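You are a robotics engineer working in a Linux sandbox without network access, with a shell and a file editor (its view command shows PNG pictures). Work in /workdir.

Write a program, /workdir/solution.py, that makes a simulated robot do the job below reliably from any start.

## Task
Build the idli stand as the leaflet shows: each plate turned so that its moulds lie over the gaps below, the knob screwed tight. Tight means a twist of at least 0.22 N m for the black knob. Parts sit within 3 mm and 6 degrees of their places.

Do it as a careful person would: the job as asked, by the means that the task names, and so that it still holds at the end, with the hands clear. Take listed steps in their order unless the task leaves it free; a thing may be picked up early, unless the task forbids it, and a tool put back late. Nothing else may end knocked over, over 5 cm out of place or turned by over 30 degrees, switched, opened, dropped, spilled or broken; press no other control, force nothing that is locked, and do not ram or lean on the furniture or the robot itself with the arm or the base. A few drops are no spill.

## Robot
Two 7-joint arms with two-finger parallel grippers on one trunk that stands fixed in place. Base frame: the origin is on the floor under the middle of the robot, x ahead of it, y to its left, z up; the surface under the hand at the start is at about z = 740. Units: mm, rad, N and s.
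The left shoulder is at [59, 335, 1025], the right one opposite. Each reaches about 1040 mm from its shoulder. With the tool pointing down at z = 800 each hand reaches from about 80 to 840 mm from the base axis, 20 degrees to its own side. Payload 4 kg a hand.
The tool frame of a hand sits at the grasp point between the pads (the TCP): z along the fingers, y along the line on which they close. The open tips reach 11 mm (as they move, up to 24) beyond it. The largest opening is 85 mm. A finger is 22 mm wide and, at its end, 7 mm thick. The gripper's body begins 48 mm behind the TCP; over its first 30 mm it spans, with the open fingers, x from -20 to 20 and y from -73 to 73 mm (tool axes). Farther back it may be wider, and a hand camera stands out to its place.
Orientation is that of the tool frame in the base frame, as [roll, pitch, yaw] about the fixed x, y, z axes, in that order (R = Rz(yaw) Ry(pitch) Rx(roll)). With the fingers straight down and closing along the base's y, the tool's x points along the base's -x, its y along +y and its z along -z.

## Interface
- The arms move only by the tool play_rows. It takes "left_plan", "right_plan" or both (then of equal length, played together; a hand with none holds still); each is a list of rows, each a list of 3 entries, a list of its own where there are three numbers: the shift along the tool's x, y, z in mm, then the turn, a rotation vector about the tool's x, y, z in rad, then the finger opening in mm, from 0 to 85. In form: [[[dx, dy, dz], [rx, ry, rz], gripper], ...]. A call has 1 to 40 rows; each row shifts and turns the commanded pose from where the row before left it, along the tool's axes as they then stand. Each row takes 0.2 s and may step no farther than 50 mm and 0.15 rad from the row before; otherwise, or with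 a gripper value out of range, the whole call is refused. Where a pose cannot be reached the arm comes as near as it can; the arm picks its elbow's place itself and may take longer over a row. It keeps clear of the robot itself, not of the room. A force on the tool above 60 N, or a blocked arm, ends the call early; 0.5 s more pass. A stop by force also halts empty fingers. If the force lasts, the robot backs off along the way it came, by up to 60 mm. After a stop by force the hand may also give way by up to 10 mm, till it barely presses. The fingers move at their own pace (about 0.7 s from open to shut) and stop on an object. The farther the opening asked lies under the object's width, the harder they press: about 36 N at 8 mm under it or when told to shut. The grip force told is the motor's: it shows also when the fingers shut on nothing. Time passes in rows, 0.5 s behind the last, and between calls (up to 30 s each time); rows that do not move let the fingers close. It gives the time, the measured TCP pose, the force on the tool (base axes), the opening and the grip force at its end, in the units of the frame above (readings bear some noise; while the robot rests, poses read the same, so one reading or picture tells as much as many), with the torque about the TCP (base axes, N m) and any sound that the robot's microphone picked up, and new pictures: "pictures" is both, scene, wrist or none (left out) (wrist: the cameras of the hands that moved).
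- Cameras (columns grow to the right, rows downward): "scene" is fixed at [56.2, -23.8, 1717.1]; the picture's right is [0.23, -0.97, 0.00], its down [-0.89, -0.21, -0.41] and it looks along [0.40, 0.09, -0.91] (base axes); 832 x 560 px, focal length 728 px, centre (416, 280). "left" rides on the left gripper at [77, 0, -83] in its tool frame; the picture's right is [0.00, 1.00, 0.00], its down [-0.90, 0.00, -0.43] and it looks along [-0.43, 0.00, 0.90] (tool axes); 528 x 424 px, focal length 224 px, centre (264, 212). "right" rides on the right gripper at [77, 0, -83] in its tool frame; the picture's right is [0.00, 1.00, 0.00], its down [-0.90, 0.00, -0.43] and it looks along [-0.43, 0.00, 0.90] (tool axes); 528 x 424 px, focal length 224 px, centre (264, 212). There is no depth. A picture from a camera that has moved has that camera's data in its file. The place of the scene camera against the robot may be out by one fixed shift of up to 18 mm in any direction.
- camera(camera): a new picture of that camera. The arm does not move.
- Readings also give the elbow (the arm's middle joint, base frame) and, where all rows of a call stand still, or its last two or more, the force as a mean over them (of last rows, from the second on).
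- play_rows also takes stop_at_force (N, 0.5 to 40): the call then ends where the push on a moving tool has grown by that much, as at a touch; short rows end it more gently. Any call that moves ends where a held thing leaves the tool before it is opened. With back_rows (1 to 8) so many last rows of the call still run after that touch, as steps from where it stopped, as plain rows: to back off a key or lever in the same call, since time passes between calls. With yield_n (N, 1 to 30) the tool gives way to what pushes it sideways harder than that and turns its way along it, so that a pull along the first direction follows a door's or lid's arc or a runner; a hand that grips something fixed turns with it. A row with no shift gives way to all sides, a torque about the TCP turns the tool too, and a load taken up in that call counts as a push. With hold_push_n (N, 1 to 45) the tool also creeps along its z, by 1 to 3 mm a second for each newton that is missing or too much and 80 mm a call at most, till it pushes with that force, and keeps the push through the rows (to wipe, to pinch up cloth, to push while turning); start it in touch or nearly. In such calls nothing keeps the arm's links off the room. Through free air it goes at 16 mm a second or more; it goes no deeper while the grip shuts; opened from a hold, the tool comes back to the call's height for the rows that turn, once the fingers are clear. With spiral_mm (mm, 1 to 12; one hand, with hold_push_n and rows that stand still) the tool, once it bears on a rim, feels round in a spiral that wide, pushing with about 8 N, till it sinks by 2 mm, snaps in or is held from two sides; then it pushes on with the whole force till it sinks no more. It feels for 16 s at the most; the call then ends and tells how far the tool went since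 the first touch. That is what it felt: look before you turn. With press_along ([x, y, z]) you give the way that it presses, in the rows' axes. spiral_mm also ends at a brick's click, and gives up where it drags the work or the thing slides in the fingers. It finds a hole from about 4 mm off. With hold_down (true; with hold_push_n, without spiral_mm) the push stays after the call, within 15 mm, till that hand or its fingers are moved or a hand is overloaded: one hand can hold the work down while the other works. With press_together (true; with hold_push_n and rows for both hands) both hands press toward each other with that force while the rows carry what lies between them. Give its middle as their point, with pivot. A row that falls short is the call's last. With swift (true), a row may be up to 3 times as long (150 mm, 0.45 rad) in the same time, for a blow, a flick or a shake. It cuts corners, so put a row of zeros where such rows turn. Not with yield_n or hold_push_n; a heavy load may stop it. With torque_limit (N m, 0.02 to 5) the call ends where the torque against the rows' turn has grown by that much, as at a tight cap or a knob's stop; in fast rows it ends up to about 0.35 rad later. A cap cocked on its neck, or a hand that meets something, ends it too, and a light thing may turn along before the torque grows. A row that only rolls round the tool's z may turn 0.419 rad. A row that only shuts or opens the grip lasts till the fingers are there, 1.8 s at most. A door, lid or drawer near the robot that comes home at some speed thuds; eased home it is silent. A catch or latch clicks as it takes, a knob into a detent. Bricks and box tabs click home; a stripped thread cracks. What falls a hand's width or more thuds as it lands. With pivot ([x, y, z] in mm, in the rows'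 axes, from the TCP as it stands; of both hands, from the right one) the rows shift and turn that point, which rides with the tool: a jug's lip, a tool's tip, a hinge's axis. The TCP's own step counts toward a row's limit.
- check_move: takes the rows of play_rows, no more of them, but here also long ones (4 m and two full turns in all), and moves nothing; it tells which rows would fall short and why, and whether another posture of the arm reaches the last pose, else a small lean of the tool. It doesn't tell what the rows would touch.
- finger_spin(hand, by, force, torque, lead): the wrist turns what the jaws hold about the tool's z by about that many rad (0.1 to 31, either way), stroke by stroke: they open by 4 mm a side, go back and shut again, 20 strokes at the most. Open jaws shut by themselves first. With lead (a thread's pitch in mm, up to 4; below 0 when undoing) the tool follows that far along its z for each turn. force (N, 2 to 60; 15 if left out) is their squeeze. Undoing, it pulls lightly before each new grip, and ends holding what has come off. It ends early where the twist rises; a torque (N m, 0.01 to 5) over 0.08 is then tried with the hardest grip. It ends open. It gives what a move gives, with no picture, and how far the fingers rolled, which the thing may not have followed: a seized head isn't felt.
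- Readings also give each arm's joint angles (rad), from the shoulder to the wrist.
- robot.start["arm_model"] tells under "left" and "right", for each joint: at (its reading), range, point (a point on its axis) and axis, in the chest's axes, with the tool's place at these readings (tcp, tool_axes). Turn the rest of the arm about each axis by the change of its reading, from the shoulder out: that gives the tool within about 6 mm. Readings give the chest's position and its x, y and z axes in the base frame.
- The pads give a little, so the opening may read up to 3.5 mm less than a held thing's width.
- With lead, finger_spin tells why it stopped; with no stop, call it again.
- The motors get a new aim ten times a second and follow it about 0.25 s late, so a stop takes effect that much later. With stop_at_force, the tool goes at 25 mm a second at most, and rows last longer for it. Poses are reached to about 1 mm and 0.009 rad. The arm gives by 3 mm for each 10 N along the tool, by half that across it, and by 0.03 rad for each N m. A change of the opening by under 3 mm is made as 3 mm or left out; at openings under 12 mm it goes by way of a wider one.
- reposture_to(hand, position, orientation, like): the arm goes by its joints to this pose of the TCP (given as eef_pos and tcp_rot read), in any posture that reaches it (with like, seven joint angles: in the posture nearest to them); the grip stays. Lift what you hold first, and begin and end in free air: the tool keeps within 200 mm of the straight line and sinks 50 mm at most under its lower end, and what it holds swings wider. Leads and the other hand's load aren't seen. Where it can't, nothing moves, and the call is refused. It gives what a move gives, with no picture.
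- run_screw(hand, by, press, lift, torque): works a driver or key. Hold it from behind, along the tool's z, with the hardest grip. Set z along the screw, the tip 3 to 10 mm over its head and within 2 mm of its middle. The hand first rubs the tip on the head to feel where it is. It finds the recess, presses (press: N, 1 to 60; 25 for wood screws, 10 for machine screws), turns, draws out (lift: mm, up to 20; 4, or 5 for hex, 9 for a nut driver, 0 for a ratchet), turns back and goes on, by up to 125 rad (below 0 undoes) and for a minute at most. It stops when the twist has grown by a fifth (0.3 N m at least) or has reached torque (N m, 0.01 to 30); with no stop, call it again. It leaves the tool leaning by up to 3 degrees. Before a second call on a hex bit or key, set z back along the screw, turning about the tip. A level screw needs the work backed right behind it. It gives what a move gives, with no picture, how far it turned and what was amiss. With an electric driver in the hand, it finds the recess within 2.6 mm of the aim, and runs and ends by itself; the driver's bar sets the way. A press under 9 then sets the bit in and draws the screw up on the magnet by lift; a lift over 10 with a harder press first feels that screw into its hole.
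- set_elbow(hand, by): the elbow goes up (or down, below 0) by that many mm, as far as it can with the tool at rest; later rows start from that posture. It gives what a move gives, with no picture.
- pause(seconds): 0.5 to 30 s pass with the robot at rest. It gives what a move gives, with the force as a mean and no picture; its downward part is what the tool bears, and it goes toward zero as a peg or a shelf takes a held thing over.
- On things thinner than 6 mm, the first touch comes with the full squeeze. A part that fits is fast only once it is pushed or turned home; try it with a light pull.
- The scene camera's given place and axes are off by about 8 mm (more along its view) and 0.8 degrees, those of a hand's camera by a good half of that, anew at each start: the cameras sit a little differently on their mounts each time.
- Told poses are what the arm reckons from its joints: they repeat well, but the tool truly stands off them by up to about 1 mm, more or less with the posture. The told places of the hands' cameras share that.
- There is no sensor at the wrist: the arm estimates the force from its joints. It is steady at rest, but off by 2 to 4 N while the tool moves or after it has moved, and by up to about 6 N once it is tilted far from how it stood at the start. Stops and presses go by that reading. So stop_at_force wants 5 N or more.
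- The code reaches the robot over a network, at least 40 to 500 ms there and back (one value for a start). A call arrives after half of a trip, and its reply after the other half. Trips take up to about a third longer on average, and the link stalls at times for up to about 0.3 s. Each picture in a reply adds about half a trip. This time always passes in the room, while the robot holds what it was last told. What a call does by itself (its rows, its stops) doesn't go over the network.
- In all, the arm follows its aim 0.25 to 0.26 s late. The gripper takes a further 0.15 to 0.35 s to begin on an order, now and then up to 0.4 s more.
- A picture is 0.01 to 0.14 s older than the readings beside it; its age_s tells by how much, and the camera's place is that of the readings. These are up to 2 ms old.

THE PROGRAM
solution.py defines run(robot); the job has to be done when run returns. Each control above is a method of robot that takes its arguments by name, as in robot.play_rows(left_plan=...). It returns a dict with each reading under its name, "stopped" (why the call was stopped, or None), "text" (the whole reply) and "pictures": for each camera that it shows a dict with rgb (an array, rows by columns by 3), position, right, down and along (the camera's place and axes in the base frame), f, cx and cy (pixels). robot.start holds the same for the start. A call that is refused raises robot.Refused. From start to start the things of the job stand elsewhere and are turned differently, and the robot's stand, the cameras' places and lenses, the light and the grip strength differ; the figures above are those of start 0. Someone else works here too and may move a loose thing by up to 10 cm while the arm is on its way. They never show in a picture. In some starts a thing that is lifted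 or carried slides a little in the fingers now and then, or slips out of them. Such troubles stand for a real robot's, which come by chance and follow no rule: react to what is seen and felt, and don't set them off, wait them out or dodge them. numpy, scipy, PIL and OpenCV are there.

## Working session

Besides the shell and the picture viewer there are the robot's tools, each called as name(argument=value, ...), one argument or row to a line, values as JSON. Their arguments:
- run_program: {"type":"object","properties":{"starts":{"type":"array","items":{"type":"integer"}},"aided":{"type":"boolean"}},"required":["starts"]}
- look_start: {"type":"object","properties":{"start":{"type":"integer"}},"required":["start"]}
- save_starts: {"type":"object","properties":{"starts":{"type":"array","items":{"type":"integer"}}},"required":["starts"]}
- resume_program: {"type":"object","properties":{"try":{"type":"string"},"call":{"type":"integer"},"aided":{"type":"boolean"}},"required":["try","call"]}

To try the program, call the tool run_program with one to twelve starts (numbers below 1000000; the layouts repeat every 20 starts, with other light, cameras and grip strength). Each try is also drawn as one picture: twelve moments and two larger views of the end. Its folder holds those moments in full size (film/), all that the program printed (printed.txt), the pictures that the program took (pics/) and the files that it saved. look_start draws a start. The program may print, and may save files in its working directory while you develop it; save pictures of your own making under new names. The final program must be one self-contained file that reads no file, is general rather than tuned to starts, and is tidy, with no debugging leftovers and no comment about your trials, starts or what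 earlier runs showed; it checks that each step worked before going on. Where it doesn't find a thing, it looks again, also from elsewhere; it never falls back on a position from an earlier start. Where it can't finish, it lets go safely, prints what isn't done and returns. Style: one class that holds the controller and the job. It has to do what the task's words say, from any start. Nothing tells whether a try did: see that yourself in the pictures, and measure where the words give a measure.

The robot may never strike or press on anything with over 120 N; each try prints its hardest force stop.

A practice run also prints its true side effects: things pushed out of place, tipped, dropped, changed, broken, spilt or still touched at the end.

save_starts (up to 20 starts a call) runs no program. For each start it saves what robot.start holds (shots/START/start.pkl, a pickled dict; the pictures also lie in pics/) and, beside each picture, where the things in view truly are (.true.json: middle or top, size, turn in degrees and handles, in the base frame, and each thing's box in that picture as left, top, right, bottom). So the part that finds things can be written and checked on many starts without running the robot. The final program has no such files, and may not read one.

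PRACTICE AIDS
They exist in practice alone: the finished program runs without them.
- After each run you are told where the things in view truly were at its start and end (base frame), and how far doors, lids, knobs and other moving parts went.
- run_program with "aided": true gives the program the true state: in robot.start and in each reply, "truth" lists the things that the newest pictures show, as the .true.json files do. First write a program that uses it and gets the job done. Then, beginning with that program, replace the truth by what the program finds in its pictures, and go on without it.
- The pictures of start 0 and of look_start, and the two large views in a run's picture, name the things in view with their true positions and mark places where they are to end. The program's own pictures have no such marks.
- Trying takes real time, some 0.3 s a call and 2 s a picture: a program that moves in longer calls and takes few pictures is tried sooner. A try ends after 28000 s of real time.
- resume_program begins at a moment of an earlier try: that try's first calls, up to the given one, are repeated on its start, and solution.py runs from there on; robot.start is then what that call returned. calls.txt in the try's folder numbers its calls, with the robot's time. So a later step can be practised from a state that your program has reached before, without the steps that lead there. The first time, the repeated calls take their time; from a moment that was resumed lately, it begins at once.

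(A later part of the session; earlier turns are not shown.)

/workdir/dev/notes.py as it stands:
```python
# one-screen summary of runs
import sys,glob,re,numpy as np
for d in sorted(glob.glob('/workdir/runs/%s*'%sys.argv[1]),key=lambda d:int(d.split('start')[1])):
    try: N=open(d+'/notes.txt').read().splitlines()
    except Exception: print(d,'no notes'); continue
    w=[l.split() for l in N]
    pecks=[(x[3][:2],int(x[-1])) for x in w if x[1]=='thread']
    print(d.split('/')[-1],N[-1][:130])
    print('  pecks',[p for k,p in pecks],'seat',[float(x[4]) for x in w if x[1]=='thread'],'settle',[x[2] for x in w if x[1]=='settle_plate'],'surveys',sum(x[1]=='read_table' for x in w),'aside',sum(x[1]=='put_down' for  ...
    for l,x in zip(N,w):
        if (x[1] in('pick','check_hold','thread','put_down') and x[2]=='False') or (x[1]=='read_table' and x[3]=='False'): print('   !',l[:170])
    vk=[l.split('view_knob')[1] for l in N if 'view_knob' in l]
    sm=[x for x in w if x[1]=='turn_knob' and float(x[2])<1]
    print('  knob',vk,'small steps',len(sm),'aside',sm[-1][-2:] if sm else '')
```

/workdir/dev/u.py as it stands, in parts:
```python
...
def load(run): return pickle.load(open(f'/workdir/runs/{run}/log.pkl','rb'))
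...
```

run_program(
  starts=[7,19,1,18,11,8,27,39],
  aided=true,
)

```text
start 7: the program ran to its end; ended at 910 s after 618 calls; force stops 0; side effects: none; picture: runs/022_start7/film.png
truly, at the start (base frame, mm): idli stand foot middle [455.0, 15.0, 823.0], turned 86.0 degrees; spacer sleeve middle [586.0, 70.0, 751.0], turned 68.0 degrees; idli plate middle [359.0, 259.0, 752.0], turned 97.0 degrees; spacer sleeve middle [353.0, -3.0, 751.0], turned -156.0 degrees; idli plate middle [353.0, -219.0, 752.0], turned 161.0 degrees; spacer sleeve middle [223.0, -81.0, 751.0], turned 95.0 degrees; idli plate middle [555.0, 205.0, 752.0], turned 2.0 degrees; spacer sleeve middle [325.0, 107.0, 751.0], turned -30.0 degrees; idli plate middle [530.0, -205.0, 752.0], turned 128.0 degrees; red washer middle [610.0, -46.0, 742.0], turned 103.0 degrees; black knob middle [292.0, -24.0, 755.0], turned -58.0 degrees; chilli chutney middle [480.0, -431.0, 757.0], turned -65.0 degrees; samosa middle [400.0, -430.0, 757.0], turned 21.0 degrees; steel tray middle [395.0, -470.0, 745.0], turned 90.0 degrees; samosa middle [316.0, -430.0, 757.0], turned 7.0 degrees; mint chutney middle [480.0, -509.0, 757.0], turned -90.0 degrees
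truly, at the end (base frame, mm): idli stand foot middle [456.0, 14.0, 823.0], turned -7.0 degrees; idli plate middle [456.0, 14.0, 774.0], turned -82.0 degrees; idli plate middle [456.0, 13.0, 876.0], turned 53.0 degrees; idli plate middle [456.0, 14.0, 808.0], turned -127.0 degrees; idli plate middle [456.0, 14.0, 842.0], turned 8.0 degrees; red washer middle [457.0, 14.0, 891.0], turned -16.0 degrees; black knob middle [456.0, 14.0, 909.0], turned -171.0 degrees; samosa middle [391.0, -510.0, 757.0], turned -166.0 degrees; fennel cup middle [290.0, 490.0, 761.0], turned 170.0 degrees; samosa middle [306.0, -510.0, 757.0], turned -180.0 degrees; samosa middle [400.0, -430.0, 757.0], turned 21.0 degrees; samosa middle [316.0, -430.0, 757.0], turned 7.0 degrees; steel tray middle [395.0, -470.0, 745.0], turned 90.0 degrees; mint chutney middle [480.0, -509.0, 757.0], turned -90.0 degrees; turmeric cup middle [298.0, 582.0, 761.0], turned 130.0 degrees; chilli chutney middle [480.0, -431.0, 757.0], turned -65.0 degrees
616 The idli stand is built and its knob is tight, at about 0.36 N m.

start 19: the program ran to its end; ended at 890 s after 597 calls; force stops 0; side effects: none; picture: runs/022_start19/film.png
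truly, at the start (base frame, mm): idli stand foot middle [455.0, 0.0, 823.0], turned 90.0 degrees; spacer sleeve middle [585.0, -4.0, 751.0], turned -62.0 degrees; idli plate middle [329.0, 270.0, 752.0], turned -172.0 degrees; spacer sleeve middle [353.0, -50.0, 751.0], turned 172.0 degrees; idli plate middle [334.0, -198.0, 752.0], turned 158.0 degrees; spacer sleeve middle [322.0, 103.0, 751.0], turned 13.0 degrees; idli plate middle [522.0, 212.0, 752.0], turned 91.0 degrees; spacer sleeve middle [574.0, 98.0, 751.0], turned -27.0 degrees; idli plate middle [550.0, -200.0, 752.0], turned 176.0 degrees; red washer middle [265.0, -48.0, 742.0], turned -109.0 degrees; black knob middle [354.0, 31.0, 755.0], turned 87.0 degrees; spice tin lid middle [465.0, 490.0, 756.0], turned 90.0 degrees; fennel cup middle [290.0, 490.0, 761.0], turned 170.0 degrees; leaflet middle [789.0, -52.0, 873.0], turned -99.0 degrees; chilli chutney middle [480.0, -431.0, 757.0], turned -65.0 degrees; samosa middle [400.0, -430.0, 757.0], turned 21.0 degrees
truly, at the end (base frame, mm): idli stand foot middle [458.0, 2.0, 823.0], turned 87.0 degrees; idli plate middle [459.0, 2.0, 876.0], turned 131.0 degrees; idli plate middle [459.0, 2.0, 842.0], turned 176.0 degrees; idli plate middle [458.0, 2.0, 808.0], turned 40.0 degrees; idli plate middle [459.0, 2.0, 774.0], turned 175.0 degrees; red washer middle [459.0, 2.0, 891.0], turned -118.0 degrees; samosa middle [391.0, -510.0, 757.0], turned -166.0 degrees; fennel cup middle [290.0, 490.0, 761.0], turned 170.0 degrees; samosa middle [400.0, -430.0, 757.0], turned 21.0 degrees; samosa middle [306.0, -510.0, 757.0], turned -180.0 degrees; samosa middle [316.0, -430.0, 757.0], turned 7.0 degrees; steel tray middle [395.0, -470.0, 745.0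], turned 90.0 degrees; mint chutney middle [480.0, -509.0, 757.0], turned -90.0 degrees; turmeric cup middle [298.0, 582.0, 761.0], turned 130.0 degrees; chilli chutney middle [480.0, -431.0, 757.0], turned -65.0 degrees; spice tin lid middle [465.0, 490.0, 756.0], turned 90.0 degrees
595 The idli stand is built and its knob is tight, at about 0.40 N m.

start 1: the program ran to its end; ended at 1181 s after 660 calls; force stops 0; side effects: none; picture: runs/022_start1/film.png
truly, at the start (base frame, mm): idli stand foot middle [416.0, -2.0, 823.0], turned -83.0 degrees; spacer sleeve middle [306.0, 53.0, 751.0], turned 18.0 degrees; idli plate middle [327.0, 192.0, 752.0], turned 108.0 degrees; spacer sleeve middle [537.0, 85.0, 751.0], turned 164.0 degrees; idli plate middle [344.0, -240.0, 752.0], turned 162.0 degrees; spacer sleeve middle [624.0, 28.0, 751.0], turned 119.0 degrees; idli plate middle [556.0, 209.0, 752.0], turned 82.0 degrees; spacer sleeve middle [297.0, -56.0, 751.0], turned -173.0 degrees; idli plate middle [541.0, -217.0, 752.0], turned 123.0 degrees; red washer middle [557.0, -32.0, 742.0], turned 106.0 degrees; black knob middle [258.0, 21.0, 755.0], turned -99.0 degrees; chilli chutney middle [480.0, -431.0, 757.0], turned -65.0 degrees; leaflet middle [786.0, 25.0, 873.0], turned -94.0 degrees; samosa middle [400.0, -430.0, 757.0], turned 21.0 degrees; steel tray middle [395.0, -470.0, 745.0], turned 90.0 degrees; samosa middle [316.0, -430.0, 757.0], turned 7.0 degrees
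truly, at the end (base frame, mm): idli stand foot middle [421.0, 2.0, 823.0], turned -91.0 degrees; spacer sleeve middle [421.0, 2.0, 831.0], turned 59.0 degrees; idli plate middle [421.0, 2.0, 808.0], turned 4.0 degrees; idli plate middle [421.0, 2.0, 876.0], turned -85.0 degrees; idli plate middle [420.0, 2.0, 774.0], turned 49.0 degrees; idli plate middle [421.0, 2.0, 842.0], turned 139.0 degrees; red washer middle [420.0, 2.0, 891.0], turned 102.0 degrees; black knob middle [421.0, 2.0, 909.0], turned -140.0 degrees; samosa middle [391.0, -510.0, 757.0], turned -166.0 degrees; fennel cup middle [290.0, 490.0, 761.0], turned 170.0 degrees; samosa middle [306.0, -510.0, 757.0], turned -180.0 degrees; samosa middle [400.0, -430.0, 757.0], turned 21.0 degrees; samosa middle [316.0, -430.0, 757.0], turned 7.0 degrees; steel tray middle [395.0, -470.0, 745.0], turned 90.0 degrees; mint chutney middle [480.0, -509.0, 757.0], turned -90.0 degrees; turmeric cup middle [298.0, 582.0, 761.0], turned 130.0 degrees
658 The idli stand is built and its knob is tight, at about 0.38 N m.

start 18: the program ran to its end; ended at 1000 s after 578 calls; force stops 0; side effects: none; picture: runs/022_start18/film.png
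truly, at the start (base frame, mm): idli stand foot middle [621.0, -70.0, 823.0], turned -94.0 degrees; spacer sleeve middle [598.0, 60.0, 751.0], turned 33.0 degrees; idli plate middle [428.0, 263.0, 752.0], turned 108.0 degrees; spacer sleeve middle [524.0, 86.0, 751.0], turned 21.0 degrees; idli plate middle [427.0, -211.0, 752.0], turned -178.0 degrees; spacer sleeve middle [344.0, -51.0, 751.0], turned 121.0 degrees; idli plate middle [656.0, 274.0, 752.0], turned 99.0 degrees; spacer sleeve middle [712.0, 49.0, 751.0], turned -15.0 degrees; idli plate middle [610.0, -238.0, 752.0], turned -1.0 degrees; red washer middle [609.0, 111.0, 742.0], turned 20.0 degrees; black knob middle [406.0, -37.0, 755.0], turned -124.0 degrees; samosa middle [500.0, -380.0, 757.0], turned 21.0 degrees; chilli chutney middle [580.0, -381.0, 757.0], turned -65.0 degrees; samosa middle [416.0, -380.0, 757.0], turned 7.0 degrees; steel tray middle [495.0, -420.0, 745.0], turned 90.0 degrees; samosa middle [491.0, -460.0, 757.0], turned -166.0 degrees
truly, at the end (base frame, mm): idli stand foot middle [624.0, -68.0, 823.0], turned -96.0 degrees; idli plate middle [624.0, -67.0, 842.0], turned 31.0 degrees; idli plate middle [623.0, -67.0, 808.0], turned -104.0 degrees; idli plate middle [624.0, -67.0, 876.0], turned 76.0 degrees; idli plate middle [624.0, -68.0, 774.0], turned 30.0 degrees; red washer middle [623.0, -67.0, 891.0], turned -2.0 degrees; black knob middle [624.0, -68.0, 909.0], turned -150.0 degrees; fennel cup middle [390.0, 540.0, 761.0], turned 170.0 degrees; samosa middle [406.0, -460.0, 757.0], turned -180.0 degrees; samosa middle [416.0, -380.0, 757.0], turned 7.0 degrees; samosa middle [491.0, -460.0, 757.0], turned -166.0 degrees; turmeric cup middle [398.0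, 632.0, 761.0], turned 130.0 degrees; samosa middle [500.0, -380.0, 757.0], turned 21.0 degrees; steel tray middle [495.0, -420.0, 745.0], turned 90.0 degrees; mint chutney middle [580.0, -459.0, 757.0], turned -90.0 degrees; spice tin lid middle [565.0, 540.0, 756.0], turned 90.0 degrees
576 The idli stand is built and its knob is tight, at about 0.35 N m.

start 11: the program ran to its end; ended at 973 s after 645 calls; force stops 0; side effects: none; picture: runs/022_start11/film.png
truly, at the start (base frame, mm): idli stand foot middle [660.0, -6.0, 823.0], turned 176.0 degrees; spacer sleeve middle [318.0, -61.0, 751.0], turned -175.0 degrees; idli plate middle [412.0, 273.0, 752.0], turned -166.0 degrees; spacer sleeve middle [409.0, -87.0, 751.0], turned -162.0 degrees; idli plate middle [448.0, -240.0, 752.0], turned 150.0 degrees; spacer sleeve middle [400.0, -39.0, 751.0], turned -158.0 degrees; idli plate middle [645.0, 185.0, 752.0], turned 116.0 degrees; spacer sleeve middle [466.0, 128.0, 751.0], turned 84.0 degrees; idli plate middle [656.0, -226.0, 752.0], turned 130.0 degrees; red washer middle [493.0, 75.0, 742.0], turned 38.0 degrees; black knob middle [508.0, -11.0, 755.0], turned -110.0 degrees; fennel cup middle [390.0, 490.0, 761.0], turned 170.0 degrees; spice tin lid middle [565.0, 490.0, 756.0], turned 90.0 degrees; samosa middle [415.0, -431.0, 757.0], turned 7.0 degrees; samosa middle [500.0, -430.0, 757.0], turned 21.0 degrees
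truly, at the end (base frame, mm): idli stand foot middle [659.0, -2.0, 823.0], turned 171.0 degrees; idli plate middle [659.0, -2.0, 876.0], turned 119.0 degrees; idli plate middle [659.0, -2.0, 808.0], turned -152.0 degrees; idli plate middle [659.0, -2.0, 774.0], turned 73.0 degrees; idli plate middle [659.0, -2.0, 842.0], turned 164.0 degrees; red washer middle [659.0, -2.0, 891.0], turned 32.0 degrees; black knob middle [659.0, -2.0, 909.0], turned -152.0 degrees; fennel cup middle [390.0, 490.0, 761.0], turned 170.0 degrees; samosa middle [405.0, -510.0, 757.0], turned -180.0 degrees; samosa middle [415.0, -431.0, 757.0], turned 7.0 degrees; turmeric cup middle [398.0, 582.0, 761.0], turned 130.0 degrees; samosa middle [491.0, -510.0, 757.0], turned -166.0 degrees; samosa middle [500.0, -430.0, 757.0], turned 21.0 degrees; steel tray middle [495.0, -470.0, 745.0], turned 90.0 degrees; mustard cup middle [390.0, 674.0, 761.0], turned 90.0 degrees; spice tin lid middle [565.0, 490.0, 756.0], turned 90.0 degrees
643 The idli stand is built and its knob is tight, at about 0.41 N m.

start 8: the program ran to its end; ended at 881 s after 583 calls; force stops 0; side effects: none; picture: runs/022_start8/film.png
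truly, at the start (base frame, mm): idli stand foot middle [583.0, 14.0, 823.0], turned 87.0 degrees; spacer sleeve middle [397.0, -60.0, 751.0], turned 85.0 degrees; idli plate middle [438.0, 208.0, 752.0], turned 106.0 degrees; spacer sleeve middle [399.0, -20.0, 751.0], turned 60.0 degrees; idli plate middle [407.0, -256.0, 752.0], turned 6.0 degrees; spacer sleeve middle [439.0, -104.0, 751.0], turned -112.0 degrees; idli plate middle [646.0, 223.0, 752.0], turned 83.0 degrees; spacer sleeve middle [684.0, 21.0, 751.0], turned 3.0 degrees; idli plate middle [634.0, -259.0, 752.0], turned -22.0 degrees; red washer middle [612.0, -84.0, 742.0], turned -179.0 degrees; black knob middle [466.0, -45.0, 755.0], turned 156.0 degrees; samosa middle [500.0, -430.0, 757.0], turned 21.0 degrees; samosa middle [416.0, -430.0, 757.0], turned 7.0 degrees; chilli chutney middle [580.0, -431.0, 757.0], turned -65.0 degrees; steel tray middle [495.0, -470.0, 745.0], turned 90.0 degrees; samosa middle [491.0, -510.0, 757.0], turned -166.0 degrees
truly, at the end (base frame, mm): idli plate middle [583.0, 13.0, 808.0], turned 72.0 degrees; idli plate middle [582.0, 13.0, 842.0], turned 27.0 degrees; idli plate middle [582.0, 13.0, 876.0], turned 73.0 degrees; red washer middle [582.0, 13.0, 891.0], turned 176.0 degrees; black knob middle [582.0, 13.0, 909.0], turned 92.0 degrees; fennel cup middle [390.0, 490.0, 761.0], turned 170.0 degrees; samosa middle [406.0, -510.0, 757.0], turned -180.0 degrees; samosa middle [416.0, -430.0, 757.0], turned 7.0 degrees; turmeric cup middle [398.0, 582.0, 761.0], turned 130.0 degrees; samosa middle [491.0, -510.0, 757.0], turned -166.0 degrees; samosa middle [500.0, -430.0, 757.0], turned 21.0 degrees; steel tray middle [495.0, -470.0, 745.0],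 turned 90.0 degrees; mustard cup middle [390.0, 674.0, 761.0], turned 90.0 degrees; spice tin lid middle [565.0, 490.0, 756.0], turned 90.0 degrees; mint chutney middle [580.0, -509.0, 757.0], turned -90.0 degrees; chilli chutney middle [580.0, -431.0, 757.0], turned -65.0 degrees
581 The idli stand is built and its knob is tight, at about 0.35 N m.

start 27: the program ran to its end; ended at 989 s after 586 calls; force stops 0; side effects: none; picture: runs/022_start27/film.png
truly, at the start (base frame, mm): idli stand foot middle [455.0, 15.0, 823.0], turned 86.0 degrees; spacer sleeve middle [586.0, 70.0, 751.0], turned 68.0 degrees; idli plate middle [359.0, 259.0, 752.0], turned 97.0 degrees; spacer sleeve middle [353.0, -3.0, 751.0], turned -156.0 degrees; idli plate middle [353.0, -219.0, 752.0], turned 161.0 degrees; spacer sleeve middle [223.0, -81.0, 751.0], turned 95.0 degrees; idli plate middle [555.0, 205.0, 752.0], turned 2.0 degrees; spacer sleeve middle [325.0, 107.0, 751.0], turned -30.0 degrees; idli plate middle [530.0, -205.0, 752.0], turned 128.0 degrees; red washer middle [610.0, -46.0, 742.0], turned 103.0 degrees; black knob middle [292.0, -24.0, 755.0], turned -58.0 degrees; chilli chutney middle [480.0, -431.0, 757.0], turned -65.0 degrees; spice tin lid middle [465.0, 490.0, 756.0], turned 90.0 degrees; samosa middle [400.0, -430.0, 757.0], turned 21.0 degrees; leaflet middle [778.0, -69.0, 873.0], turned -96.0 degrees; steel tray middle [395.0, -470.0, 745.0], turned 90.0 degrees
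truly, at the end (base frame, mm): idli stand foot middle [457.0, 18.0, 823.0], turned 76.0 degrees; idli plate middle [456.0, 18.0, 774.0], turned 2.0 degrees; idli plate middle [457.0, 18.0, 842.0], turned -178.0 degrees; spacer sleeve middle [457.0, 18.0, 866.0], turned 79.0 degrees; idli plate middle [457.0, 18.0, 808.0], turned -43.0 degrees; idli plate middle [457.0, 18.0, 876.0], turned 137.0 degrees; red washer middle [457.0, 18.0, 891.0], turned 124.0 degrees; black knob middle [457.0, 18.0, 909.0], turned -89.0 degrees; samosa middle [391.0, -510.0, 757.0], turned -166.0 degrees; fennel cup middle [290.0, 490.0, 761.0], turned 170.0 degrees; samosa middle [400.0, -430.0, 757.0], turned 21.0 degrees; samosa middle [306.0, -510.0, 757.0], turned -180.0 degrees; samosa middle [316.0, -430.0, 757.0], turned 7.0 degrees; steel tray middle [395.0, -470.0, 745.0], turned 90.0 degrees; mint chutney middle [480.0, -509.0, 757.0], turned -90.0 degrees; turmeric cup middle [298.0, 582.0, 761.0], turned 130.0 degrees
584 The idli stand is built and its knob is tight, at about 0.35 N m.

start 39: the program ran to its end; ended at 955 s after 594 calls; force stops 0; side effects: none; picture: runs/022_start39/film.png
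truly, at the start (base frame, mm): idli stand foot middle [455.0, 0.0, 823.0], turned 90.0 degrees; spacer sleeve middle [585.0, -4.0, 751.0], turned -62.0 degrees; idli plate middle [329.0, 270.0, 752.0], turned -172.0 degrees; spacer sleeve middle [353.0, -50.0, 751.0], turned 172.0 degrees; idli plate middle [334.0, -198.0, 752.0], turned 158.0 degrees; spacer sleeve middle [322.0, 103.0, 751.0], turned 13.0 degrees; idli plate middle [522.0, 212.0, 752.0], turned 91.0 degrees; spacer sleeve middle [574.0, 98.0, 751.0], turned -27.0 degrees; idli plate middle [550.0, -200.0, 752.0], turned 176.0 degrees; red washer middle [265.0, -48.0, 742.0], turned -109.0 degrees; black knob middle [354.0, 31.0, 755.0], turned 87.0 degrees; leaflet middle [789.0, -52.0, 873.0], turned -99.0 degrees; chilli chutney middle [480.0, -431.0, 757.0], turned -65.0 degrees; samosa middle [400.0, -430.0, 757.0], turned 21.0 degrees; spice tin lid middle [465.0, 490.0, 756.0], turned 90.0 degrees; steel tray middle [395.0, -470.0, 745.0], turned 90.0 degrees
truly, at the end (base frame, mm): idli plate middle [457.0, 3.0, 876.0], turned 131.0 degrees; idli plate middle [457.0, 3.0, 842.0], turned 176.0 degrees; idli plate middle [457.0, 3.0, 808.0], turned 40.0 degrees; idli plate middle [457.0, 3.0, 774.0], turned 175.0 degrees; red washer middle [457.0, 3.0, 891.0], turned -117.0 degrees; black knob middle [457.0, 3.0, 909.0], turned 55.0 degrees; fennel cup middle [290.0, 490.0, 761.0], turned 170.0 degrees; samosa middle [391.0, -510.0, 757.0], turned -166.0 degrees; samosa middle [306.0, -510.0, 757.0], turned -180.0 degrees; samosa middle [400.0, -430.0, 757.0], turned 21.0 degrees; samosa middle [316.0, -430.0, 757.0], turned 7.0 degrees; steel tray middle [395.0, -470.0, 745.0],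 turned 90.0 degrees; turmeric cup middle [298.0, 582.0, 761.0], turned 130.0 degrees; mint chutney middle [480.0, -509.0, 757.0], turned -90.0 degrees; chilli chutney middle [480.0, -431.0, 757.0], turned -65.0 degrees; spice tin lid middle [465.0, 490.0, 756.0], turned 90.0 degrees
592 The idli stand is built and its knob is tight, at about 0.38 N m.
```

```bash
cd /workdir/dev; ls ../runs | tail -30; python notes.py 022 | cut -c1-220 | head -120
```

```text
012_start16
012_start17
012_start6
012_start7
012_start8
012_start9
013_start0
013_start2
013_start4
013_start5
013_start6
014_start8
015_start1
015_start11
015_start13
015_start18
015_start19
015_start7
016_start7
017_start7
018_start19
019_start7
022_start1
022_start11
022_start18
022_start19
022_start27
022_start39
022_start7
022_start8
022_start1 658 The idli stand is built and its knob is tight, at about 0.38 N m.
  pecks [0, 0, 0, 0, 0, 0, 0, 0, 0, 4] seat [-0.9, -1.1, -1.7, -0.8, -1.4, 0.3, -1.1, -0.0, -3.0, 1.1] settle ['0.0', '1.0', '0.9', '1.1'] surveys 4 aside 3
   ! 239 put_down False [328.0, 192.0, 741.0]
   ! 262 pick False plate right [346.0, -238.0] 0.5 [-1.51, 0.5] -0.95 30.0 
  knob [' 4.5 [419.0, 0.0] 105.0', ' -2.5 [422.0, 3.0] 95.0'] small steps 35 aside ['[-1.5,', '-1.4]']
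022_start7 616 The idli stand is built and its knob is tight, at about 0.36 N m.
  pecks [0, 0, 0, 0, 0, 0, 0, 0, 0, 0] seat [-1.0, -1.0, -1.3, -0.7, -0.3, -0.9, -1.3, -0.8, -1.6, -1.2] settle ['0.0', '1.0', '0.8', '0.8'] surveys 2 aside 1
  knob [' 5.0 [457.0, 12.0] -31.0', ' -0.5 [457.0, 14.0] -37.0'] small steps 63 aside ['[-0.6,', '-0.4]']
022_start8 581 The idli stand is built and its knob is tight, at about 0.35 N m.
  pecks [0, 0, 0, 0, 0, 0, 0, 0, 0, 0] seat [-0.3, 0.0, -0.2, -0.6, -0.6, 0.3, -0.2, -0.5, -1.2, -0.5] settle ['0.0', '0.8', '0.9', '0.9'] surveys 2 aside 1
  knob [' 3.5 [583.0, 14.0] -9.0', ' -2.5 [582.0, 12.0] -17.0'] small steps 39 aside ['[0.9,', '1.0]']
022_start11 643 The idli stand is built and its knob is tight, at about 0.41 N m.
  pecks [0, 0, 0, 0, 2, 0, 0, 0, 0, 0] seat [0.3, 1.0, 0.5, 0.8, 1.1, 0.8, 1.1, 1.1, 0.7, 0.7] settle ['0.0', '0.9', '1.4', '0.9'] surveys 2 aside 0
  knob [' 5.5 [658.0, -4.0] -54.0', ' 0.5 [658.0, -3.0] -61.0'] small steps 21 aside ['[0.1,', '-0.4]']
022_start18 576 The idli stand is built and its knob is tight, at about 0.35 N m.
  pecks [0, 0, 0, 0, 0, 0, 0, 0, 0, 0] seat [-0.0, 0.4, 0.4, 0.2, -0.0, -0.1, -0.8, -1.3, -2.5, -0.8] settle ['0.0', '0.9', '0.7', '0.7'] surveys 2 aside 1
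  knob [' 5.5 [623.0, -70.0] -10.0', ' -0.5 [625.0, -68.0] -14.0'] small steps 37 aside ['[-0.8,', '-0.7]']
022_start19 595 The idli stand is built and its knob is tight, at about 0.40 N m.
  pecks [0, 0, 0, 0, 0, 0, 0, 0, 0, 0] seat [-0.2, -0.2, -1.5, -1.2, -1.3, -1.4, -1.9, -1.4, -1.0, -0.8] settle ['0.0', '0.8', '1.0', '0.8'] surveys 2 aside 2
  knob [' 5.0 [457.0, -0.0] -44.0', ' -0.5 [459.0, 2.0] -49.0'] small steps 34 aside ['[-1.2,', '-0.8]']
022_start27 584 The idli stand is built and its knob is tight, at about 0.35 N m.
  pecks [0, 0, 0, 0, 0, 0, 0, 0, 2, 0] seat [-0.5, -1.1, -0.7, -1.0, -0.6, -1.2, -1.4, -0.2, -0.4, -0.6] settle ['0.0', '0.7', '1.1', '1.0'] surveys 2 aside 1
  knob [' 4.5 [455.0, 16.0] 60.0', ' -3.0 [458.0, 19.0] 47.0'] small steps 40 aside ['[-1.5,', '-1.2]']
022_start39 592 The idli stand is built and its knob is tight, at about 0.38 N m.
  pecks [0, 0, 0, 0, 0, 0, 0, 0, 0, 0] seat [-0.2, 0.0, -1.6, -0.7, -1.2, -0.8, -1.0, -1.0, -1.0, -1.1] settle ['0.0', '0.9', '1.1', '1.0'] surveys 2 aside 2
  knob [' 4.5 [456.0, 2.0] -43.0', ' -1.0 [458.0, 4.0] -49.0'] small steps 34 aside ['[-1.3,', '-0.9]']
```

```bash
cd /workdir/dev; cat k3.py; cat k4.py; for s in 7 19 1 18 11 8 27 39; do python k3.py 022_start$s; python k4.py 022_start$s; done 2>&1 | cut -c1-250
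```

```text
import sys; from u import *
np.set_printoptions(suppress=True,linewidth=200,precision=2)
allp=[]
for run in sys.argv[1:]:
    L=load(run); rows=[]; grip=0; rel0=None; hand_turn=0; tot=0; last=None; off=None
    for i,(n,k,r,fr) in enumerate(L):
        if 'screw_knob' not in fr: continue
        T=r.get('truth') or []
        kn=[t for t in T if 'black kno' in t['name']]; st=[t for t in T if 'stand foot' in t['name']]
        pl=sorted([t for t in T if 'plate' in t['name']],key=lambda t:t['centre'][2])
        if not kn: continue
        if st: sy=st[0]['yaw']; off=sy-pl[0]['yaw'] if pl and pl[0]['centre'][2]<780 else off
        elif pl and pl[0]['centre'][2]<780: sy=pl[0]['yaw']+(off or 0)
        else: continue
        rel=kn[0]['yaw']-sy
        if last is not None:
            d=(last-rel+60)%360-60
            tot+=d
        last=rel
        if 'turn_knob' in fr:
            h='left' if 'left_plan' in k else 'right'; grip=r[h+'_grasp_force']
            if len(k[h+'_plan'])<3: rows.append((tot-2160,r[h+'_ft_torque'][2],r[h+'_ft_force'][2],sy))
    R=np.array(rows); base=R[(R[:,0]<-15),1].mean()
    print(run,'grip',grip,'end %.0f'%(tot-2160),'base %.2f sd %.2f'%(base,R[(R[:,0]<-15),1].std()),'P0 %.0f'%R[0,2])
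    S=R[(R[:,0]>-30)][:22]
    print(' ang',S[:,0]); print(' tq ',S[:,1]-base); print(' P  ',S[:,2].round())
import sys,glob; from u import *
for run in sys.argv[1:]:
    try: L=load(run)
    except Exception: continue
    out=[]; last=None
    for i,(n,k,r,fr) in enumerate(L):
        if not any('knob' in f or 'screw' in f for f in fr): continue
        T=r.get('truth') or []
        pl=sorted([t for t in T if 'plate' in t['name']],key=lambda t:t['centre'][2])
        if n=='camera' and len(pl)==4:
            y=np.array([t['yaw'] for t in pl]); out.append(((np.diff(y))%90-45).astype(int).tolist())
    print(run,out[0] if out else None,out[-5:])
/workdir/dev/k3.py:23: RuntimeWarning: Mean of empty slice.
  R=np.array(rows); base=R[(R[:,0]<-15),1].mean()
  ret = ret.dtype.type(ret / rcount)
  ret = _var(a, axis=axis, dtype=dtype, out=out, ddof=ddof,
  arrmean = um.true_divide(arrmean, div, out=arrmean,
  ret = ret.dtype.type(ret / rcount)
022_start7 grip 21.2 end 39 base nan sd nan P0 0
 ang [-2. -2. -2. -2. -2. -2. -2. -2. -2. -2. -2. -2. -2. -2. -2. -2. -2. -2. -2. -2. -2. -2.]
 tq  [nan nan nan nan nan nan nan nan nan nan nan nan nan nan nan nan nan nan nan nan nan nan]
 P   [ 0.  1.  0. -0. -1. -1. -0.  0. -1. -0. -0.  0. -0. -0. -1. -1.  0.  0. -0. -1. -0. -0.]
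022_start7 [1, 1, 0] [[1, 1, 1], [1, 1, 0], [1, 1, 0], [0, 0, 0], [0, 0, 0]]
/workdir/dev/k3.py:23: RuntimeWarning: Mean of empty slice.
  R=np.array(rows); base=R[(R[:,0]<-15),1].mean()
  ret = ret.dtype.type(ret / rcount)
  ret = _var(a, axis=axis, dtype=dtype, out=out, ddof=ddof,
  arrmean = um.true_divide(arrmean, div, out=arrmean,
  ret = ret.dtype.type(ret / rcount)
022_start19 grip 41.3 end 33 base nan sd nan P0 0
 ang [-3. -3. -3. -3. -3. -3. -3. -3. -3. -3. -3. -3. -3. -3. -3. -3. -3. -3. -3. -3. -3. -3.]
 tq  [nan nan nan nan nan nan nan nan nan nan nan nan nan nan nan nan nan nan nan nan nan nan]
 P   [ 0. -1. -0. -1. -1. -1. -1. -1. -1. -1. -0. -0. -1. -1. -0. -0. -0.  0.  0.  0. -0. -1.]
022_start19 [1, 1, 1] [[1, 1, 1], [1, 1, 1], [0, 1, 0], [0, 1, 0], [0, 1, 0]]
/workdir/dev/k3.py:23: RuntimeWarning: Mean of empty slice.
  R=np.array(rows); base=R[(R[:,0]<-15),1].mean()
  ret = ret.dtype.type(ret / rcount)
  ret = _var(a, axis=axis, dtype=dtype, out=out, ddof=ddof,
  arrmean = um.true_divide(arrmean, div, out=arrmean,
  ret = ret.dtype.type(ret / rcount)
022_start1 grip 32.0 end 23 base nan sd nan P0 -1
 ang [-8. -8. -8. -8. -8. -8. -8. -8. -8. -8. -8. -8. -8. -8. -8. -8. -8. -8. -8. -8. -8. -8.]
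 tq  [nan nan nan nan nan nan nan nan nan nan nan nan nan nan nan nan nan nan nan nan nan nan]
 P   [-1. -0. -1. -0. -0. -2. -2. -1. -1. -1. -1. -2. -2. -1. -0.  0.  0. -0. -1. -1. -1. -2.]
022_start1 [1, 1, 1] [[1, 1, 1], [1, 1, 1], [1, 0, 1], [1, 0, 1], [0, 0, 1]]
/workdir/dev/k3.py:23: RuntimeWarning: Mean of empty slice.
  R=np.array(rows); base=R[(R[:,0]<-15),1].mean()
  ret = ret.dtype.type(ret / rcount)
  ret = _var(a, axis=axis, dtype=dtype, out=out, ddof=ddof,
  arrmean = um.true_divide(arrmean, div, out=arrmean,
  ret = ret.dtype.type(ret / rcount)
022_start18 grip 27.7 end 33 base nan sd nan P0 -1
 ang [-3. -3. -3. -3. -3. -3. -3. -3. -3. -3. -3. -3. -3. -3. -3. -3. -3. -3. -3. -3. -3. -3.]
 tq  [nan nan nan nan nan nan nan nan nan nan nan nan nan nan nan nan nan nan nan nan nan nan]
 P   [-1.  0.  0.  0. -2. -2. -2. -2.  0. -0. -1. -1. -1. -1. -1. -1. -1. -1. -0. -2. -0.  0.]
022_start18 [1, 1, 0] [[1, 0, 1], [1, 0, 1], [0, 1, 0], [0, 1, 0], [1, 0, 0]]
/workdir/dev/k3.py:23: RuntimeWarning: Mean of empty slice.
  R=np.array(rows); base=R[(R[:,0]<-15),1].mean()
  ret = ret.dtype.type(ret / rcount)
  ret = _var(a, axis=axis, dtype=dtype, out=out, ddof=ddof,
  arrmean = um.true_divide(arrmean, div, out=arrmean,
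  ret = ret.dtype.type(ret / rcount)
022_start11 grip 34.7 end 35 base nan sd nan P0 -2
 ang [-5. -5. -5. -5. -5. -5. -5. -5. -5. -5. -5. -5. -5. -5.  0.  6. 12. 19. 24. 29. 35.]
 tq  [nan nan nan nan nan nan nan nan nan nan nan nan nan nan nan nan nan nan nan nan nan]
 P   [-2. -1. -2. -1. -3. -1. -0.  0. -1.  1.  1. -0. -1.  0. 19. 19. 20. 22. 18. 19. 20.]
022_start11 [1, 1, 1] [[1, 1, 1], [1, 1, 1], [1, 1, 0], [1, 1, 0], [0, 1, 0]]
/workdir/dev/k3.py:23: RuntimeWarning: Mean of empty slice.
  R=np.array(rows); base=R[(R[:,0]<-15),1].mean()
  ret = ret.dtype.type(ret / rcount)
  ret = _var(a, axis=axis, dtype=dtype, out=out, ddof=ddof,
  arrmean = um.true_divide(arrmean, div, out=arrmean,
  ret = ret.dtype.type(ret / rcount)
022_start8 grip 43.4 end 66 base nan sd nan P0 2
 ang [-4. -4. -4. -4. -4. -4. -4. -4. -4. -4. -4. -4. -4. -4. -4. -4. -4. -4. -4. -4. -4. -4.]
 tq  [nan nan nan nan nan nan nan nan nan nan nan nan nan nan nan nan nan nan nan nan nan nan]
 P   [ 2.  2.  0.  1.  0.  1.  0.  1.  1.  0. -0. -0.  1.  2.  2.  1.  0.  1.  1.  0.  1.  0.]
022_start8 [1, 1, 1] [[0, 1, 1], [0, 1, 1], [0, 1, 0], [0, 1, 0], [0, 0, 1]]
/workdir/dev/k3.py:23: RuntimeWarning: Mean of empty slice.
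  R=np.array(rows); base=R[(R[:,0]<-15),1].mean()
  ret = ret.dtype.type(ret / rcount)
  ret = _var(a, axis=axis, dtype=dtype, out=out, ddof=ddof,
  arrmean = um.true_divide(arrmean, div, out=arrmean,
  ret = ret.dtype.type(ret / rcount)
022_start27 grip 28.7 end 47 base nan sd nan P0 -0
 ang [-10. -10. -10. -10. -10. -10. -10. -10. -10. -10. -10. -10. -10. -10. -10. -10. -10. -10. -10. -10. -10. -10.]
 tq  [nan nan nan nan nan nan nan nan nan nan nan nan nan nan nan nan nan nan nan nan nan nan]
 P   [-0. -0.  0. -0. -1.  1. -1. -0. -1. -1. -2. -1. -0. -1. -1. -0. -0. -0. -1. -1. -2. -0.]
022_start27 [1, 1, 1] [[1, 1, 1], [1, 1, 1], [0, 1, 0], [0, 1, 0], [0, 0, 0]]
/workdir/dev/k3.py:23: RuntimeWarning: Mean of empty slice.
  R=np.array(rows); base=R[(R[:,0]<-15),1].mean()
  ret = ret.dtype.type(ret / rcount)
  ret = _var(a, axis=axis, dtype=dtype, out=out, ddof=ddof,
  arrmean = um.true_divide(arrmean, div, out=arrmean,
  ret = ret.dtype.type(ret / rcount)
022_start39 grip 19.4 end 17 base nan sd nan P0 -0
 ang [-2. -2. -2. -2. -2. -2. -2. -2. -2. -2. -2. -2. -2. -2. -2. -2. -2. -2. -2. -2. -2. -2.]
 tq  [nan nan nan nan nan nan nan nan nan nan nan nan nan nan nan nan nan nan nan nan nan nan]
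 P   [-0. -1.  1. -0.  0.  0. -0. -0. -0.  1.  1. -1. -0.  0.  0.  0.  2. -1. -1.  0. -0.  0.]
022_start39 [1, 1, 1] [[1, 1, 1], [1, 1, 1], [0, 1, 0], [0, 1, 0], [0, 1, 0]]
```

```bash
cd /workdir/dev; cat > k5.py <<'E'
import sys; from u import *
np.set_printoptions(suppress=True,linewidth=250,precision=2)
for run in sys.argv[1:]:
    L=load(run); rows=[]; tot=0; last=None; off=None; zero=[]; first=None
    for i,(n,k,r,fr) in enumerate(L):
        if 'screw_knob' not in fr: continue
        T=r.get('truth') or []
        kn=[t for t in T if 'black kno' in t['name']]; st=[t for t in T if 'stand foot' in t['name']]
        pl=sorted([t for t in T if 'plate' in t['name']],key=lambda t:t['centre'][2])
        sy=None
        if st: sy=st[0]['yaw']; off=sy-pl[0]['yaw'] if pl and pl[0]['centre'][2]<780 else off
        elif pl and pl[0]['centre'][2]<780: sy=pl[0]['yaw']+(off or 0)
        if kn and sy is not None:
            rel=kn[0]['yaw']-sy
            if last is not None: tot+=(last-rel+60)%360-60
            else: first=kn[0]['centre'][2]
            last=rel
        if 'turn_knob' in fr and 'tighten_knob' in fr:
            h='left' if 'left_plan' in k else 'right'
            if k[h+'_plan'][0][2]>1: zero.append(r[h+'_ft_torque'][2])
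            else: rows.append((tot-2160,r[h+'_ft_torque'][2],r[h+'_ft_force'][2],sy if sy is not None else np.nan,r[h+'_grasp_force'],np.hypot(*r[h+'_ft_force'][:2])))
    R=np.array(rows); z=np.mean(zero)
    print(run,'grip %.0f'%R[:,4].mean(),'end %.0f'%(tot-2160),'zero %.2f sd %.2f'%(z,np.std(zero)),'z0',first)
    print(' ang',R[:,0].astype(int)); print(' tq ',((R[:,1]-z)*100).astype(int)); print(' P  ',R[:,2].astype(int)); print(' sy ',R[:,3]); print(' Fxy',R[:,5].astype(int))
E
python k5.py 022_start{7,19,1,18,11,8,27,39} 2>&1
```

```text
022_start7 grip 22 end 39 zero -0.12 sd 0.09 z0 915.0
 ang [ 2  6  9 14 19 22 27 30 31 31 32 32 33 33 33 33 34 34 35 34 35 35 35 36 36 36 36 37 37 37 38 37 38 38 38]
 tq  [ 3 16 17  8 13  2 34 25  6 29 30 27 15 36 24 12 27  3  0 27 19 27 16 17 23 21 29 40 16 43 18 30 34 51 37]
 P   [18 16 14 12 11 11 11 10  8  7  7  7  6  6  4  5  5  4  2  3  2  4  4  3  3  3  2  2 15 13 11  9  7  7  6]
 sy  [84. 84. 84. 84. 84. 84. 84. 84. 83. 82. 81. 76. 72. 68. 64. 60. 57. 52. 48. 42. 37. 32. 27. 22. 17. 11.  6.  1.  1.  1.  1.  0. -1. -3. -7.]
 Fxy [2 1 2 1 1 2 2 3 2 1 0 0 0 0 1 1 0 1 0 1 1 1 1 0 1 1 1 1 2 1 2 1 0 1 0]
022_start19 grip 42 end 33 zero 0.12 sd 0.10 z0 915.0
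 ang [ 3  9 15 21 27 32]
 tq  [37 41 44 29 39 46]
 P   [30 31 30 30 29 30]
 sy  [87. 87. 87. 87. 87. 87.]
 Fxy [1 0 0 0 1 1]
022_start1 grip 32 end 23 zero 0.02 sd 0.08 z0 915.0
 ang [-4  2  7 12 17 22 22]
 tq  [16 17 44 22 52 38 53]
 P   [24 24 22 24 21 21 18]
 sy  [-91. -91. -91. -91. -91. -91. -91.]
 Fxy [2 1 1 0 1 1 1]
022_start18 grip 28 end 33 zero -0.02 sd 0.08 z0 915.0
 ang [ 3  9 13 18 22 27 30 30 32]
 tq  [ 9 20 22 27 32 35 43 30 41]
 P   [23 23 22 21 19 19 17 16 14]
 sy  [-96. -96. -96. -96. -96. -96. -96. -96. -96.]
 Fxy [2 1 1 2 1 2 1 1 1]
022_start11 grip 35 end 35 zero 0.10 sd 0.07 z0 915.0
 ang [ 0  6 12 19 24 29 35]
 tq  [18 32 36 32 31 54 61]
 P   [19 19 19 21 17 19 20]
 sy  [173. 173. 173. 173. 173. 172. 172.]
 Fxy [4 3 5 5 4 3 4]
022_start8 grip 44 end 66 zero -0.05 sd 0.06 z0 915.0
 ang [ 2  8 14 21 27 33 40 46 52 59 65]
 tq  [ 2  9 12 12 20 18 23 35 40 45 44]
 P   [25 25 26 26 26 26 25 25 25 25 25]
 sy  [82. 82. 82. 82. 82. 82. 82. 82. 82. 82. 82.]
 Fxy [2 2 2 1 1 2 2 3 3 0 0]
022_start27 grip 29 end 47 zero -0.12 sd 0.07 z0 915.0
 ang [-4  2  8 14 20 26 31 36 40 44 47 48]
 tq  [ 7 14 20 24 21 26 25 44 17 44 41 35]
 P   [26 26 25 24 25 25 25 21 21 20 19 17]
 sy  [77. 77. 77. 77. 77. 77. 77. 77. 77. 77. 77. 77.]
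 Fxy [3 2 4 2 2 2 2 2 1 1 2 2]
022_start39 grip 20 end 17 zero 0.06 sd 0.07 z0 915.0
 ang [ 1  6  7  9 13 16]
 tq  [30 40 36 33 44 44]
 P   [18 17 14 12 13 12]
 sy  [87. 87. 87. 87. 87. 87.]
 Fxy [0 1 2 1 0 2]
```

```bash
cd /workdir/dev; for s in 19 39 8 1; do echo == $s; grep -E "turn_knob|view_knob" ../runs/022_start$s/notes.txt | cut -c1-120 | awk '{printf "%s|%s|%s|%s  ", $3,$4,$5,$8} END {print ""}'; done; cat u.py
```

```text
== 19
5.0|[457.0,|-0.0]|  3.14|0.25|3.9|-44.0  3.14|0.15|5.3|-45.0  3.14|0.29|4.5|-46.0  3.14|0.36|4.7|-46.0  3.14|0.19|4.5|-46.0  3.14|0.22|5.6|-46.0  3.14|0.2|3.8|-46.0  3.14|0.2|5.1|-46.0  3.14|0.08|4.2|-46.0  3.14|0.14|2.3|-46.0  3.14|0.15|4.4|-46.0  3.14|0.38|4.4|-46.0  0.11|0.08|0.0|-48.0  0.11|0.04|-0.6|-48.0  0.11|0.12|-0.2|-48.0  0.11|0.08|-0.7|-48.0  0.11|-0.03|-1.4|-48.0  0.11|-0.02|-0.9|-48.0  0.11|0.19|-0.9|-48.0  0.11|0.1|-1.1|-48.0  0.11|0.33|-1.2|-48.0  0.11|0.25|-0.6|-48.0  0.11|0.11|-0.3|-48.0  0.11|0.41|-0.3|-48.0  0.11|0.24|-0.7|-48.0  0.11|0.29|-1.0|-48.0  0.11|0.1|-0.4|-48.0  0.11|0.09|-0.1|-48.0  0.11|0.04|-0.2|-48.0  0.11|0.17|0.4|-48.0  0.11|0.11|0.0|-48.0  0.11|0.06|0.4|-48.0  0.11|0.09|-0.4|-48.0  0.11|0.07|-0.8|-48.0  0.11|0.09|-0.7|-48.0  0.11|0.12|-0.2|-48.0  0.11|0.13|-0.3|-48.0  0.11|0.1|-0.2|-48.0  0.11|0.11|0.1|-48.0  0.11|0.01|-0.3|-48.0  0.11|0.5|30.1|-48.0  0.11|0.54|31.1|-48.0  0.11|0.57|30.2|-48.0  0.11|0.42|30.3|-48.0  0.11|0.52|29.7|-48.0  0.11|0.59|30.3|-48.0  -0.5|[459.0,|2.0]|  
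== 39
4.5|[456.0,|2.0]|  3.14|0.06|5.8|-43.0  3.14|0.11|4.9|-44.0  3.14|0.13|5.1|-44.0  3.14|0.09|6.2|-44.0  3.14|0.18|5.7|-44.0  3.14|0.07|6.4|-44.0  3.14|0.04|7.4|-44.0  3.14|0.11|6.0|-44.0  3.14|0.08|5.3|-46.0  3.14|0.0|4.3|-46.0  3.14|0.2|5.7|-46.0  3.14|0.35|2.7|-46.0  0.11|-0.04|-0.5|-48.0  0.11|0.04|-0.7|-48.0  0.11|0.17|1.1|-48.0  0.11|0.13|-0.1|-48.0  0.11|0.12|0.4|-48.0  0.11|0.03|0.1|-48.0  0.11|0.15|-0.2|-48.0  0.11|0.03|-0.3|-48.0  0.11|0.04|-0.3|-48.0  0.11|0.04|1.2|-48.0  0.11|0.09|0.7|-48.0  0.11|0.03|-0.6|-48.0  0.11|0.01|-0.1|-48.0  0.11|0.17|0.1|-48.0  0.11|0.12|0.1|-48.0  0.11|0.03|0.0|-48.0  0.11|0.11|1.6|-48.0  0.11|0.11|-1.0|-48.0  0.11|0.12|-0.9|-48.0  0.11|0.04|0.3|-48.0  0.11|-0.09|-0.2|-48.0  0.11|-0.08|0.0|-48.0  0.11|0.05|0.5|-48.0  0.11|0.1|-0.7|-48.0  0.11|0.08|-0.3|-48.0  0.11|0.03|0.3|-48.0  0.11|-0.01|-0.8|-48.0  0.11|0.01|0.1|-48.0  0.11|0.36|18.9|-48.0  0.11|0.46|17.2|-48.0  0.11|0.42|14.1|-48.0  0.11|0.39|12.8|-48.0  0.11|0.5|13.8|-48.0  0.11|0.5|12.0|-48.0  -1.0|[458.0,|4.0]|  
== 8
3.5|[583.0,|14.0]|  3.14|-0.13|5.7|-9.0  3.14|-0.07|5.6|-12.0  3.14|0.08|4.3|-12.0  3.14|0.07|4.5|-12.0  3.14|-0.09|4.1|-12.0  3.14|-0.02|4.8|-13.0  3.14|-0.02|5.3|-13.0  3.14|0.0|5.1|-13.0  3.14|-0.02|3.4|-14.0  3.14|-0.14|5.4|-14.0  3.14|-0.14|4.9|-14.0  3.14|0.12|6.0|-14.0  0.11|-0.09|2.0|-16.0  0.11|-0.11|1.7|-16.0  0.11|-0.02|0.2|-16.0  0.11|-0.06|1.0|-16.0  0.11|-0.14|0.2|-16.0  0.11|-0.03|1.0|-16.0  0.11|-0.05|0.4|-16.0  0.11|0.02|0.7|-16.0  0.11|0.05|0.6|-16.0  0.11|-0.08|0.4|-16.0  0.11|-0.09|-0.3|-16.0  0.11|0.07|-0.3|-16.0  0.11|-0.08|1.3|-16.0  0.11|-0.08|1.6|-16.0  0.11|0.03|1.8|-16.0  0.11|-0.01|0.6|-16.0  0.11|-0.1|0.0|-16.0  0.11|-0.06|1.0|-16.0  0.11|-0.09|1.0|-16.0  0.11|-0.06|0.3|-16.0  0.11|0.03|1.0|-16.0  0.11|-0.05|0.3|-16.0  0.11|0.01|0.7|-16.0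  0.11|-0.17|0.9|-16.0  0.11|0.02|1.2|-16.0  0.11|-0.06|1.7|-16.0  0.11|-0.11|1.1|-16.0  0.11|-0.06|1.7|-16.0  0.11|-0.02|25.0|-16.0  0.11|0.05|25.8|-16.0  0.11|0.08|26.0|-16.0  0.11|0.08|26.6|-16.0  0.11|0.16|26.9|-16.0  0.11|0.14|26.1|-16.0  0.11|0.19|25.6|-16.0  0.11|0.31|25.6|-16.0  0.11|0.36|25.2|-16.0  0.11|0.41|25.1|-16.0  0.11|0.4|25.5|-16.0  -2.5|[582.0,|12.0]|  
== 1
4.5|[419.0,|0.0]|  3.14|0.15|2.6|105.0  3.14|0.06|3.6|99.0  3.14|-0.01|3.5|99.0  3.14|0.19|1.9|99.0  3.14|0.0|1.7|98.0  3.14|0.21|3.0|98.0  3.14|0.1|3.8|98.0  3.14|-0.02|2.4|98.0  3.14|0.01|2.8|97.0  3.14|0.09|3.7|97.0  3.14|-0.02|5.0|97.0  3.14|0.16|4.0|97.0  0.11|-0.04|-0.8|96.0  0.11|0.09|-0.5|96.0  0.11|0.07|-1.1|96.0  0.11|-0.1|-0.4|96.0  0.11|0.09|-0.3|96.0  0.11|-0.03|-2.1|96.0  0.11|0.09|-2.4|96.0  0.11|0.01|-1.4|96.0  0.11|0.02|-1.0|96.0  0.11|-0.16|-1.1|96.0  0.11|0.12|-1.0|96.0  0.11|0.11|-2.5|96.0  0.11|0.02|-1.9|96.0  0.11|0.02|-1.0|96.0  0.11|0.13|-0.3|96.0  0.11|0.07|0.2|96.0  0.11|0.06|0.2|96.0  0.11|-0.03|-0.3|96.0  0.11|-0.02|-0.9|96.0  0.11|-0.09|-0.6|96.0  0.11|0.06|-0.7|96.0  0.11|-0.07|-2.0|96.0  0.11|0.03|-1.8|96.0  0.11|-0.06|-1.2|96.0  0.11|0.16|-0.5|96.0  0.11|-0.08|0.3|96.0  0.11|0.06|-0.3|96.0  0.11|0.03|-1.9|96.0  0.11|0.18|24.7|96.0  0.11|0.19|24.4|96.0  0.11|0.47|22.8|96.0  0.11|0.24|24.0|96.0  0.11|0.54|21.0|96.0  0.11|0.4|21.0|96.0  0.11|0.55|18.3|96.0  -2.5|[422.0,|3.0]|  
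import pickle,numpy as np,cv2
from PIL import Image,ImageDraw
def load(run): return pickle.load(open(f'/workdir/runs/{run}/log.pkl','rb'))
def sheet(ims,out,cols=3,scale=1.0,gamma=1.0,labels=None):
    o=[]
    for k,i in enumerate(ims):
        if gamma!=1: i=(255*(i/255.)**gamma).astype(np.uint8)
        i=Image.fromarray(np.ascontiguousarray(i)); i=i.resize((int(i.width*scale),int(i.height*scale)),Image.BICUBIC).convert('RGB')
        if labels: ImageDraw.Draw(i).text((3,3),str(labels[k]),fill=(255,255,0))
        o.append(i)
    w=max(i.width for i in o);h=max(i.height for i in o); rows=(len(o)+cols-1)//cols
    im=Image.new('RGB',(w*cols,h*rows))
    for k,i in enumerate(o): im.paste(i,((k%cols)*w,(k//cols)*h))
    im.save(out)
def ray(P,u,v):
    d=P['along']+P['right']*(u-P['cx'])/P['f']+P['down']*(v-P['cy'])/P['f']; return d
def hit(P,u,v,ax,val):
    d=ray(P,u,v); return P['position']+d*(val-P['position'][ax])/d[ax]
def proj(P,X):
    X=np.asarray(X,float)-P['position']; z=X@P['along']
    return np.stack([P['cx']+P['f']*(X@P['right'])/z,P['cy']+P['f']*(X@P['down'])/z],-1)
from scipy.spatial.transform import Rotation as Rot
from scipy import ndimage as ni
from scipy.optimize import least_squares
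def cal(P,e):
    A=np.c_[P['right'],P['down'],P['along']]; B=A@Rot.from_rotvec(e[3:6]).as_matrix()
    Q=dict(P); Q['position']=P['position']+A@e[:3]; Q['right'],Q['down'],Q['along']=B.T
    return Q
def circ(c,r,n=72,a=None):
    if a is None: a=np.arange(n)*2*np.pi/n
    return np.c_[c[0]+r*np.cos(a),c[1]+r*np.sin(a),np.full(len(a),c[2])]
def overlay(P,curves,center,w,s,gamma=0.6):
    x,y=np.round(proj(P,center)).astype(int)
    im=cv2.copyMakeBorder(P['rgb'],300,300,300,300,0)[y-w+300:y+w+300,x-w+300:x+w+300]
    im=(255*(im/255.)**gamma).astype(np.uint8)
    im=cv2.resize(im,None,fx=s,fy=s,interpolation=cv2.INTER_CUBIC)
    for C in curves:
        for p in (proj(P,C)-[x-w,y-w])*s-.5:
            cv2.circle(im,tuple(int(round(v)) for v in p),1,(255,255,0),-1)
    return im
def pics(run,path=None):
    L=pickle.load(open(path or f'/workdir/runs/{run}/log.pkl','rb')); out=[]; st=L[0][2]
    for i,(n,k,r,fr) in enumerate(L):
        if 'clock' in r: st=r
        for c,P in r.get('pictures',{}).items():
            P=dict(P); P['rgb']=cv2.imdecode(np.frombuffer(P['rgb'],np.uint8),1); P.update(i=i,cam=c,st=st,fr=fr,truth=r.get('truth')); out.append(P)
    return out
```

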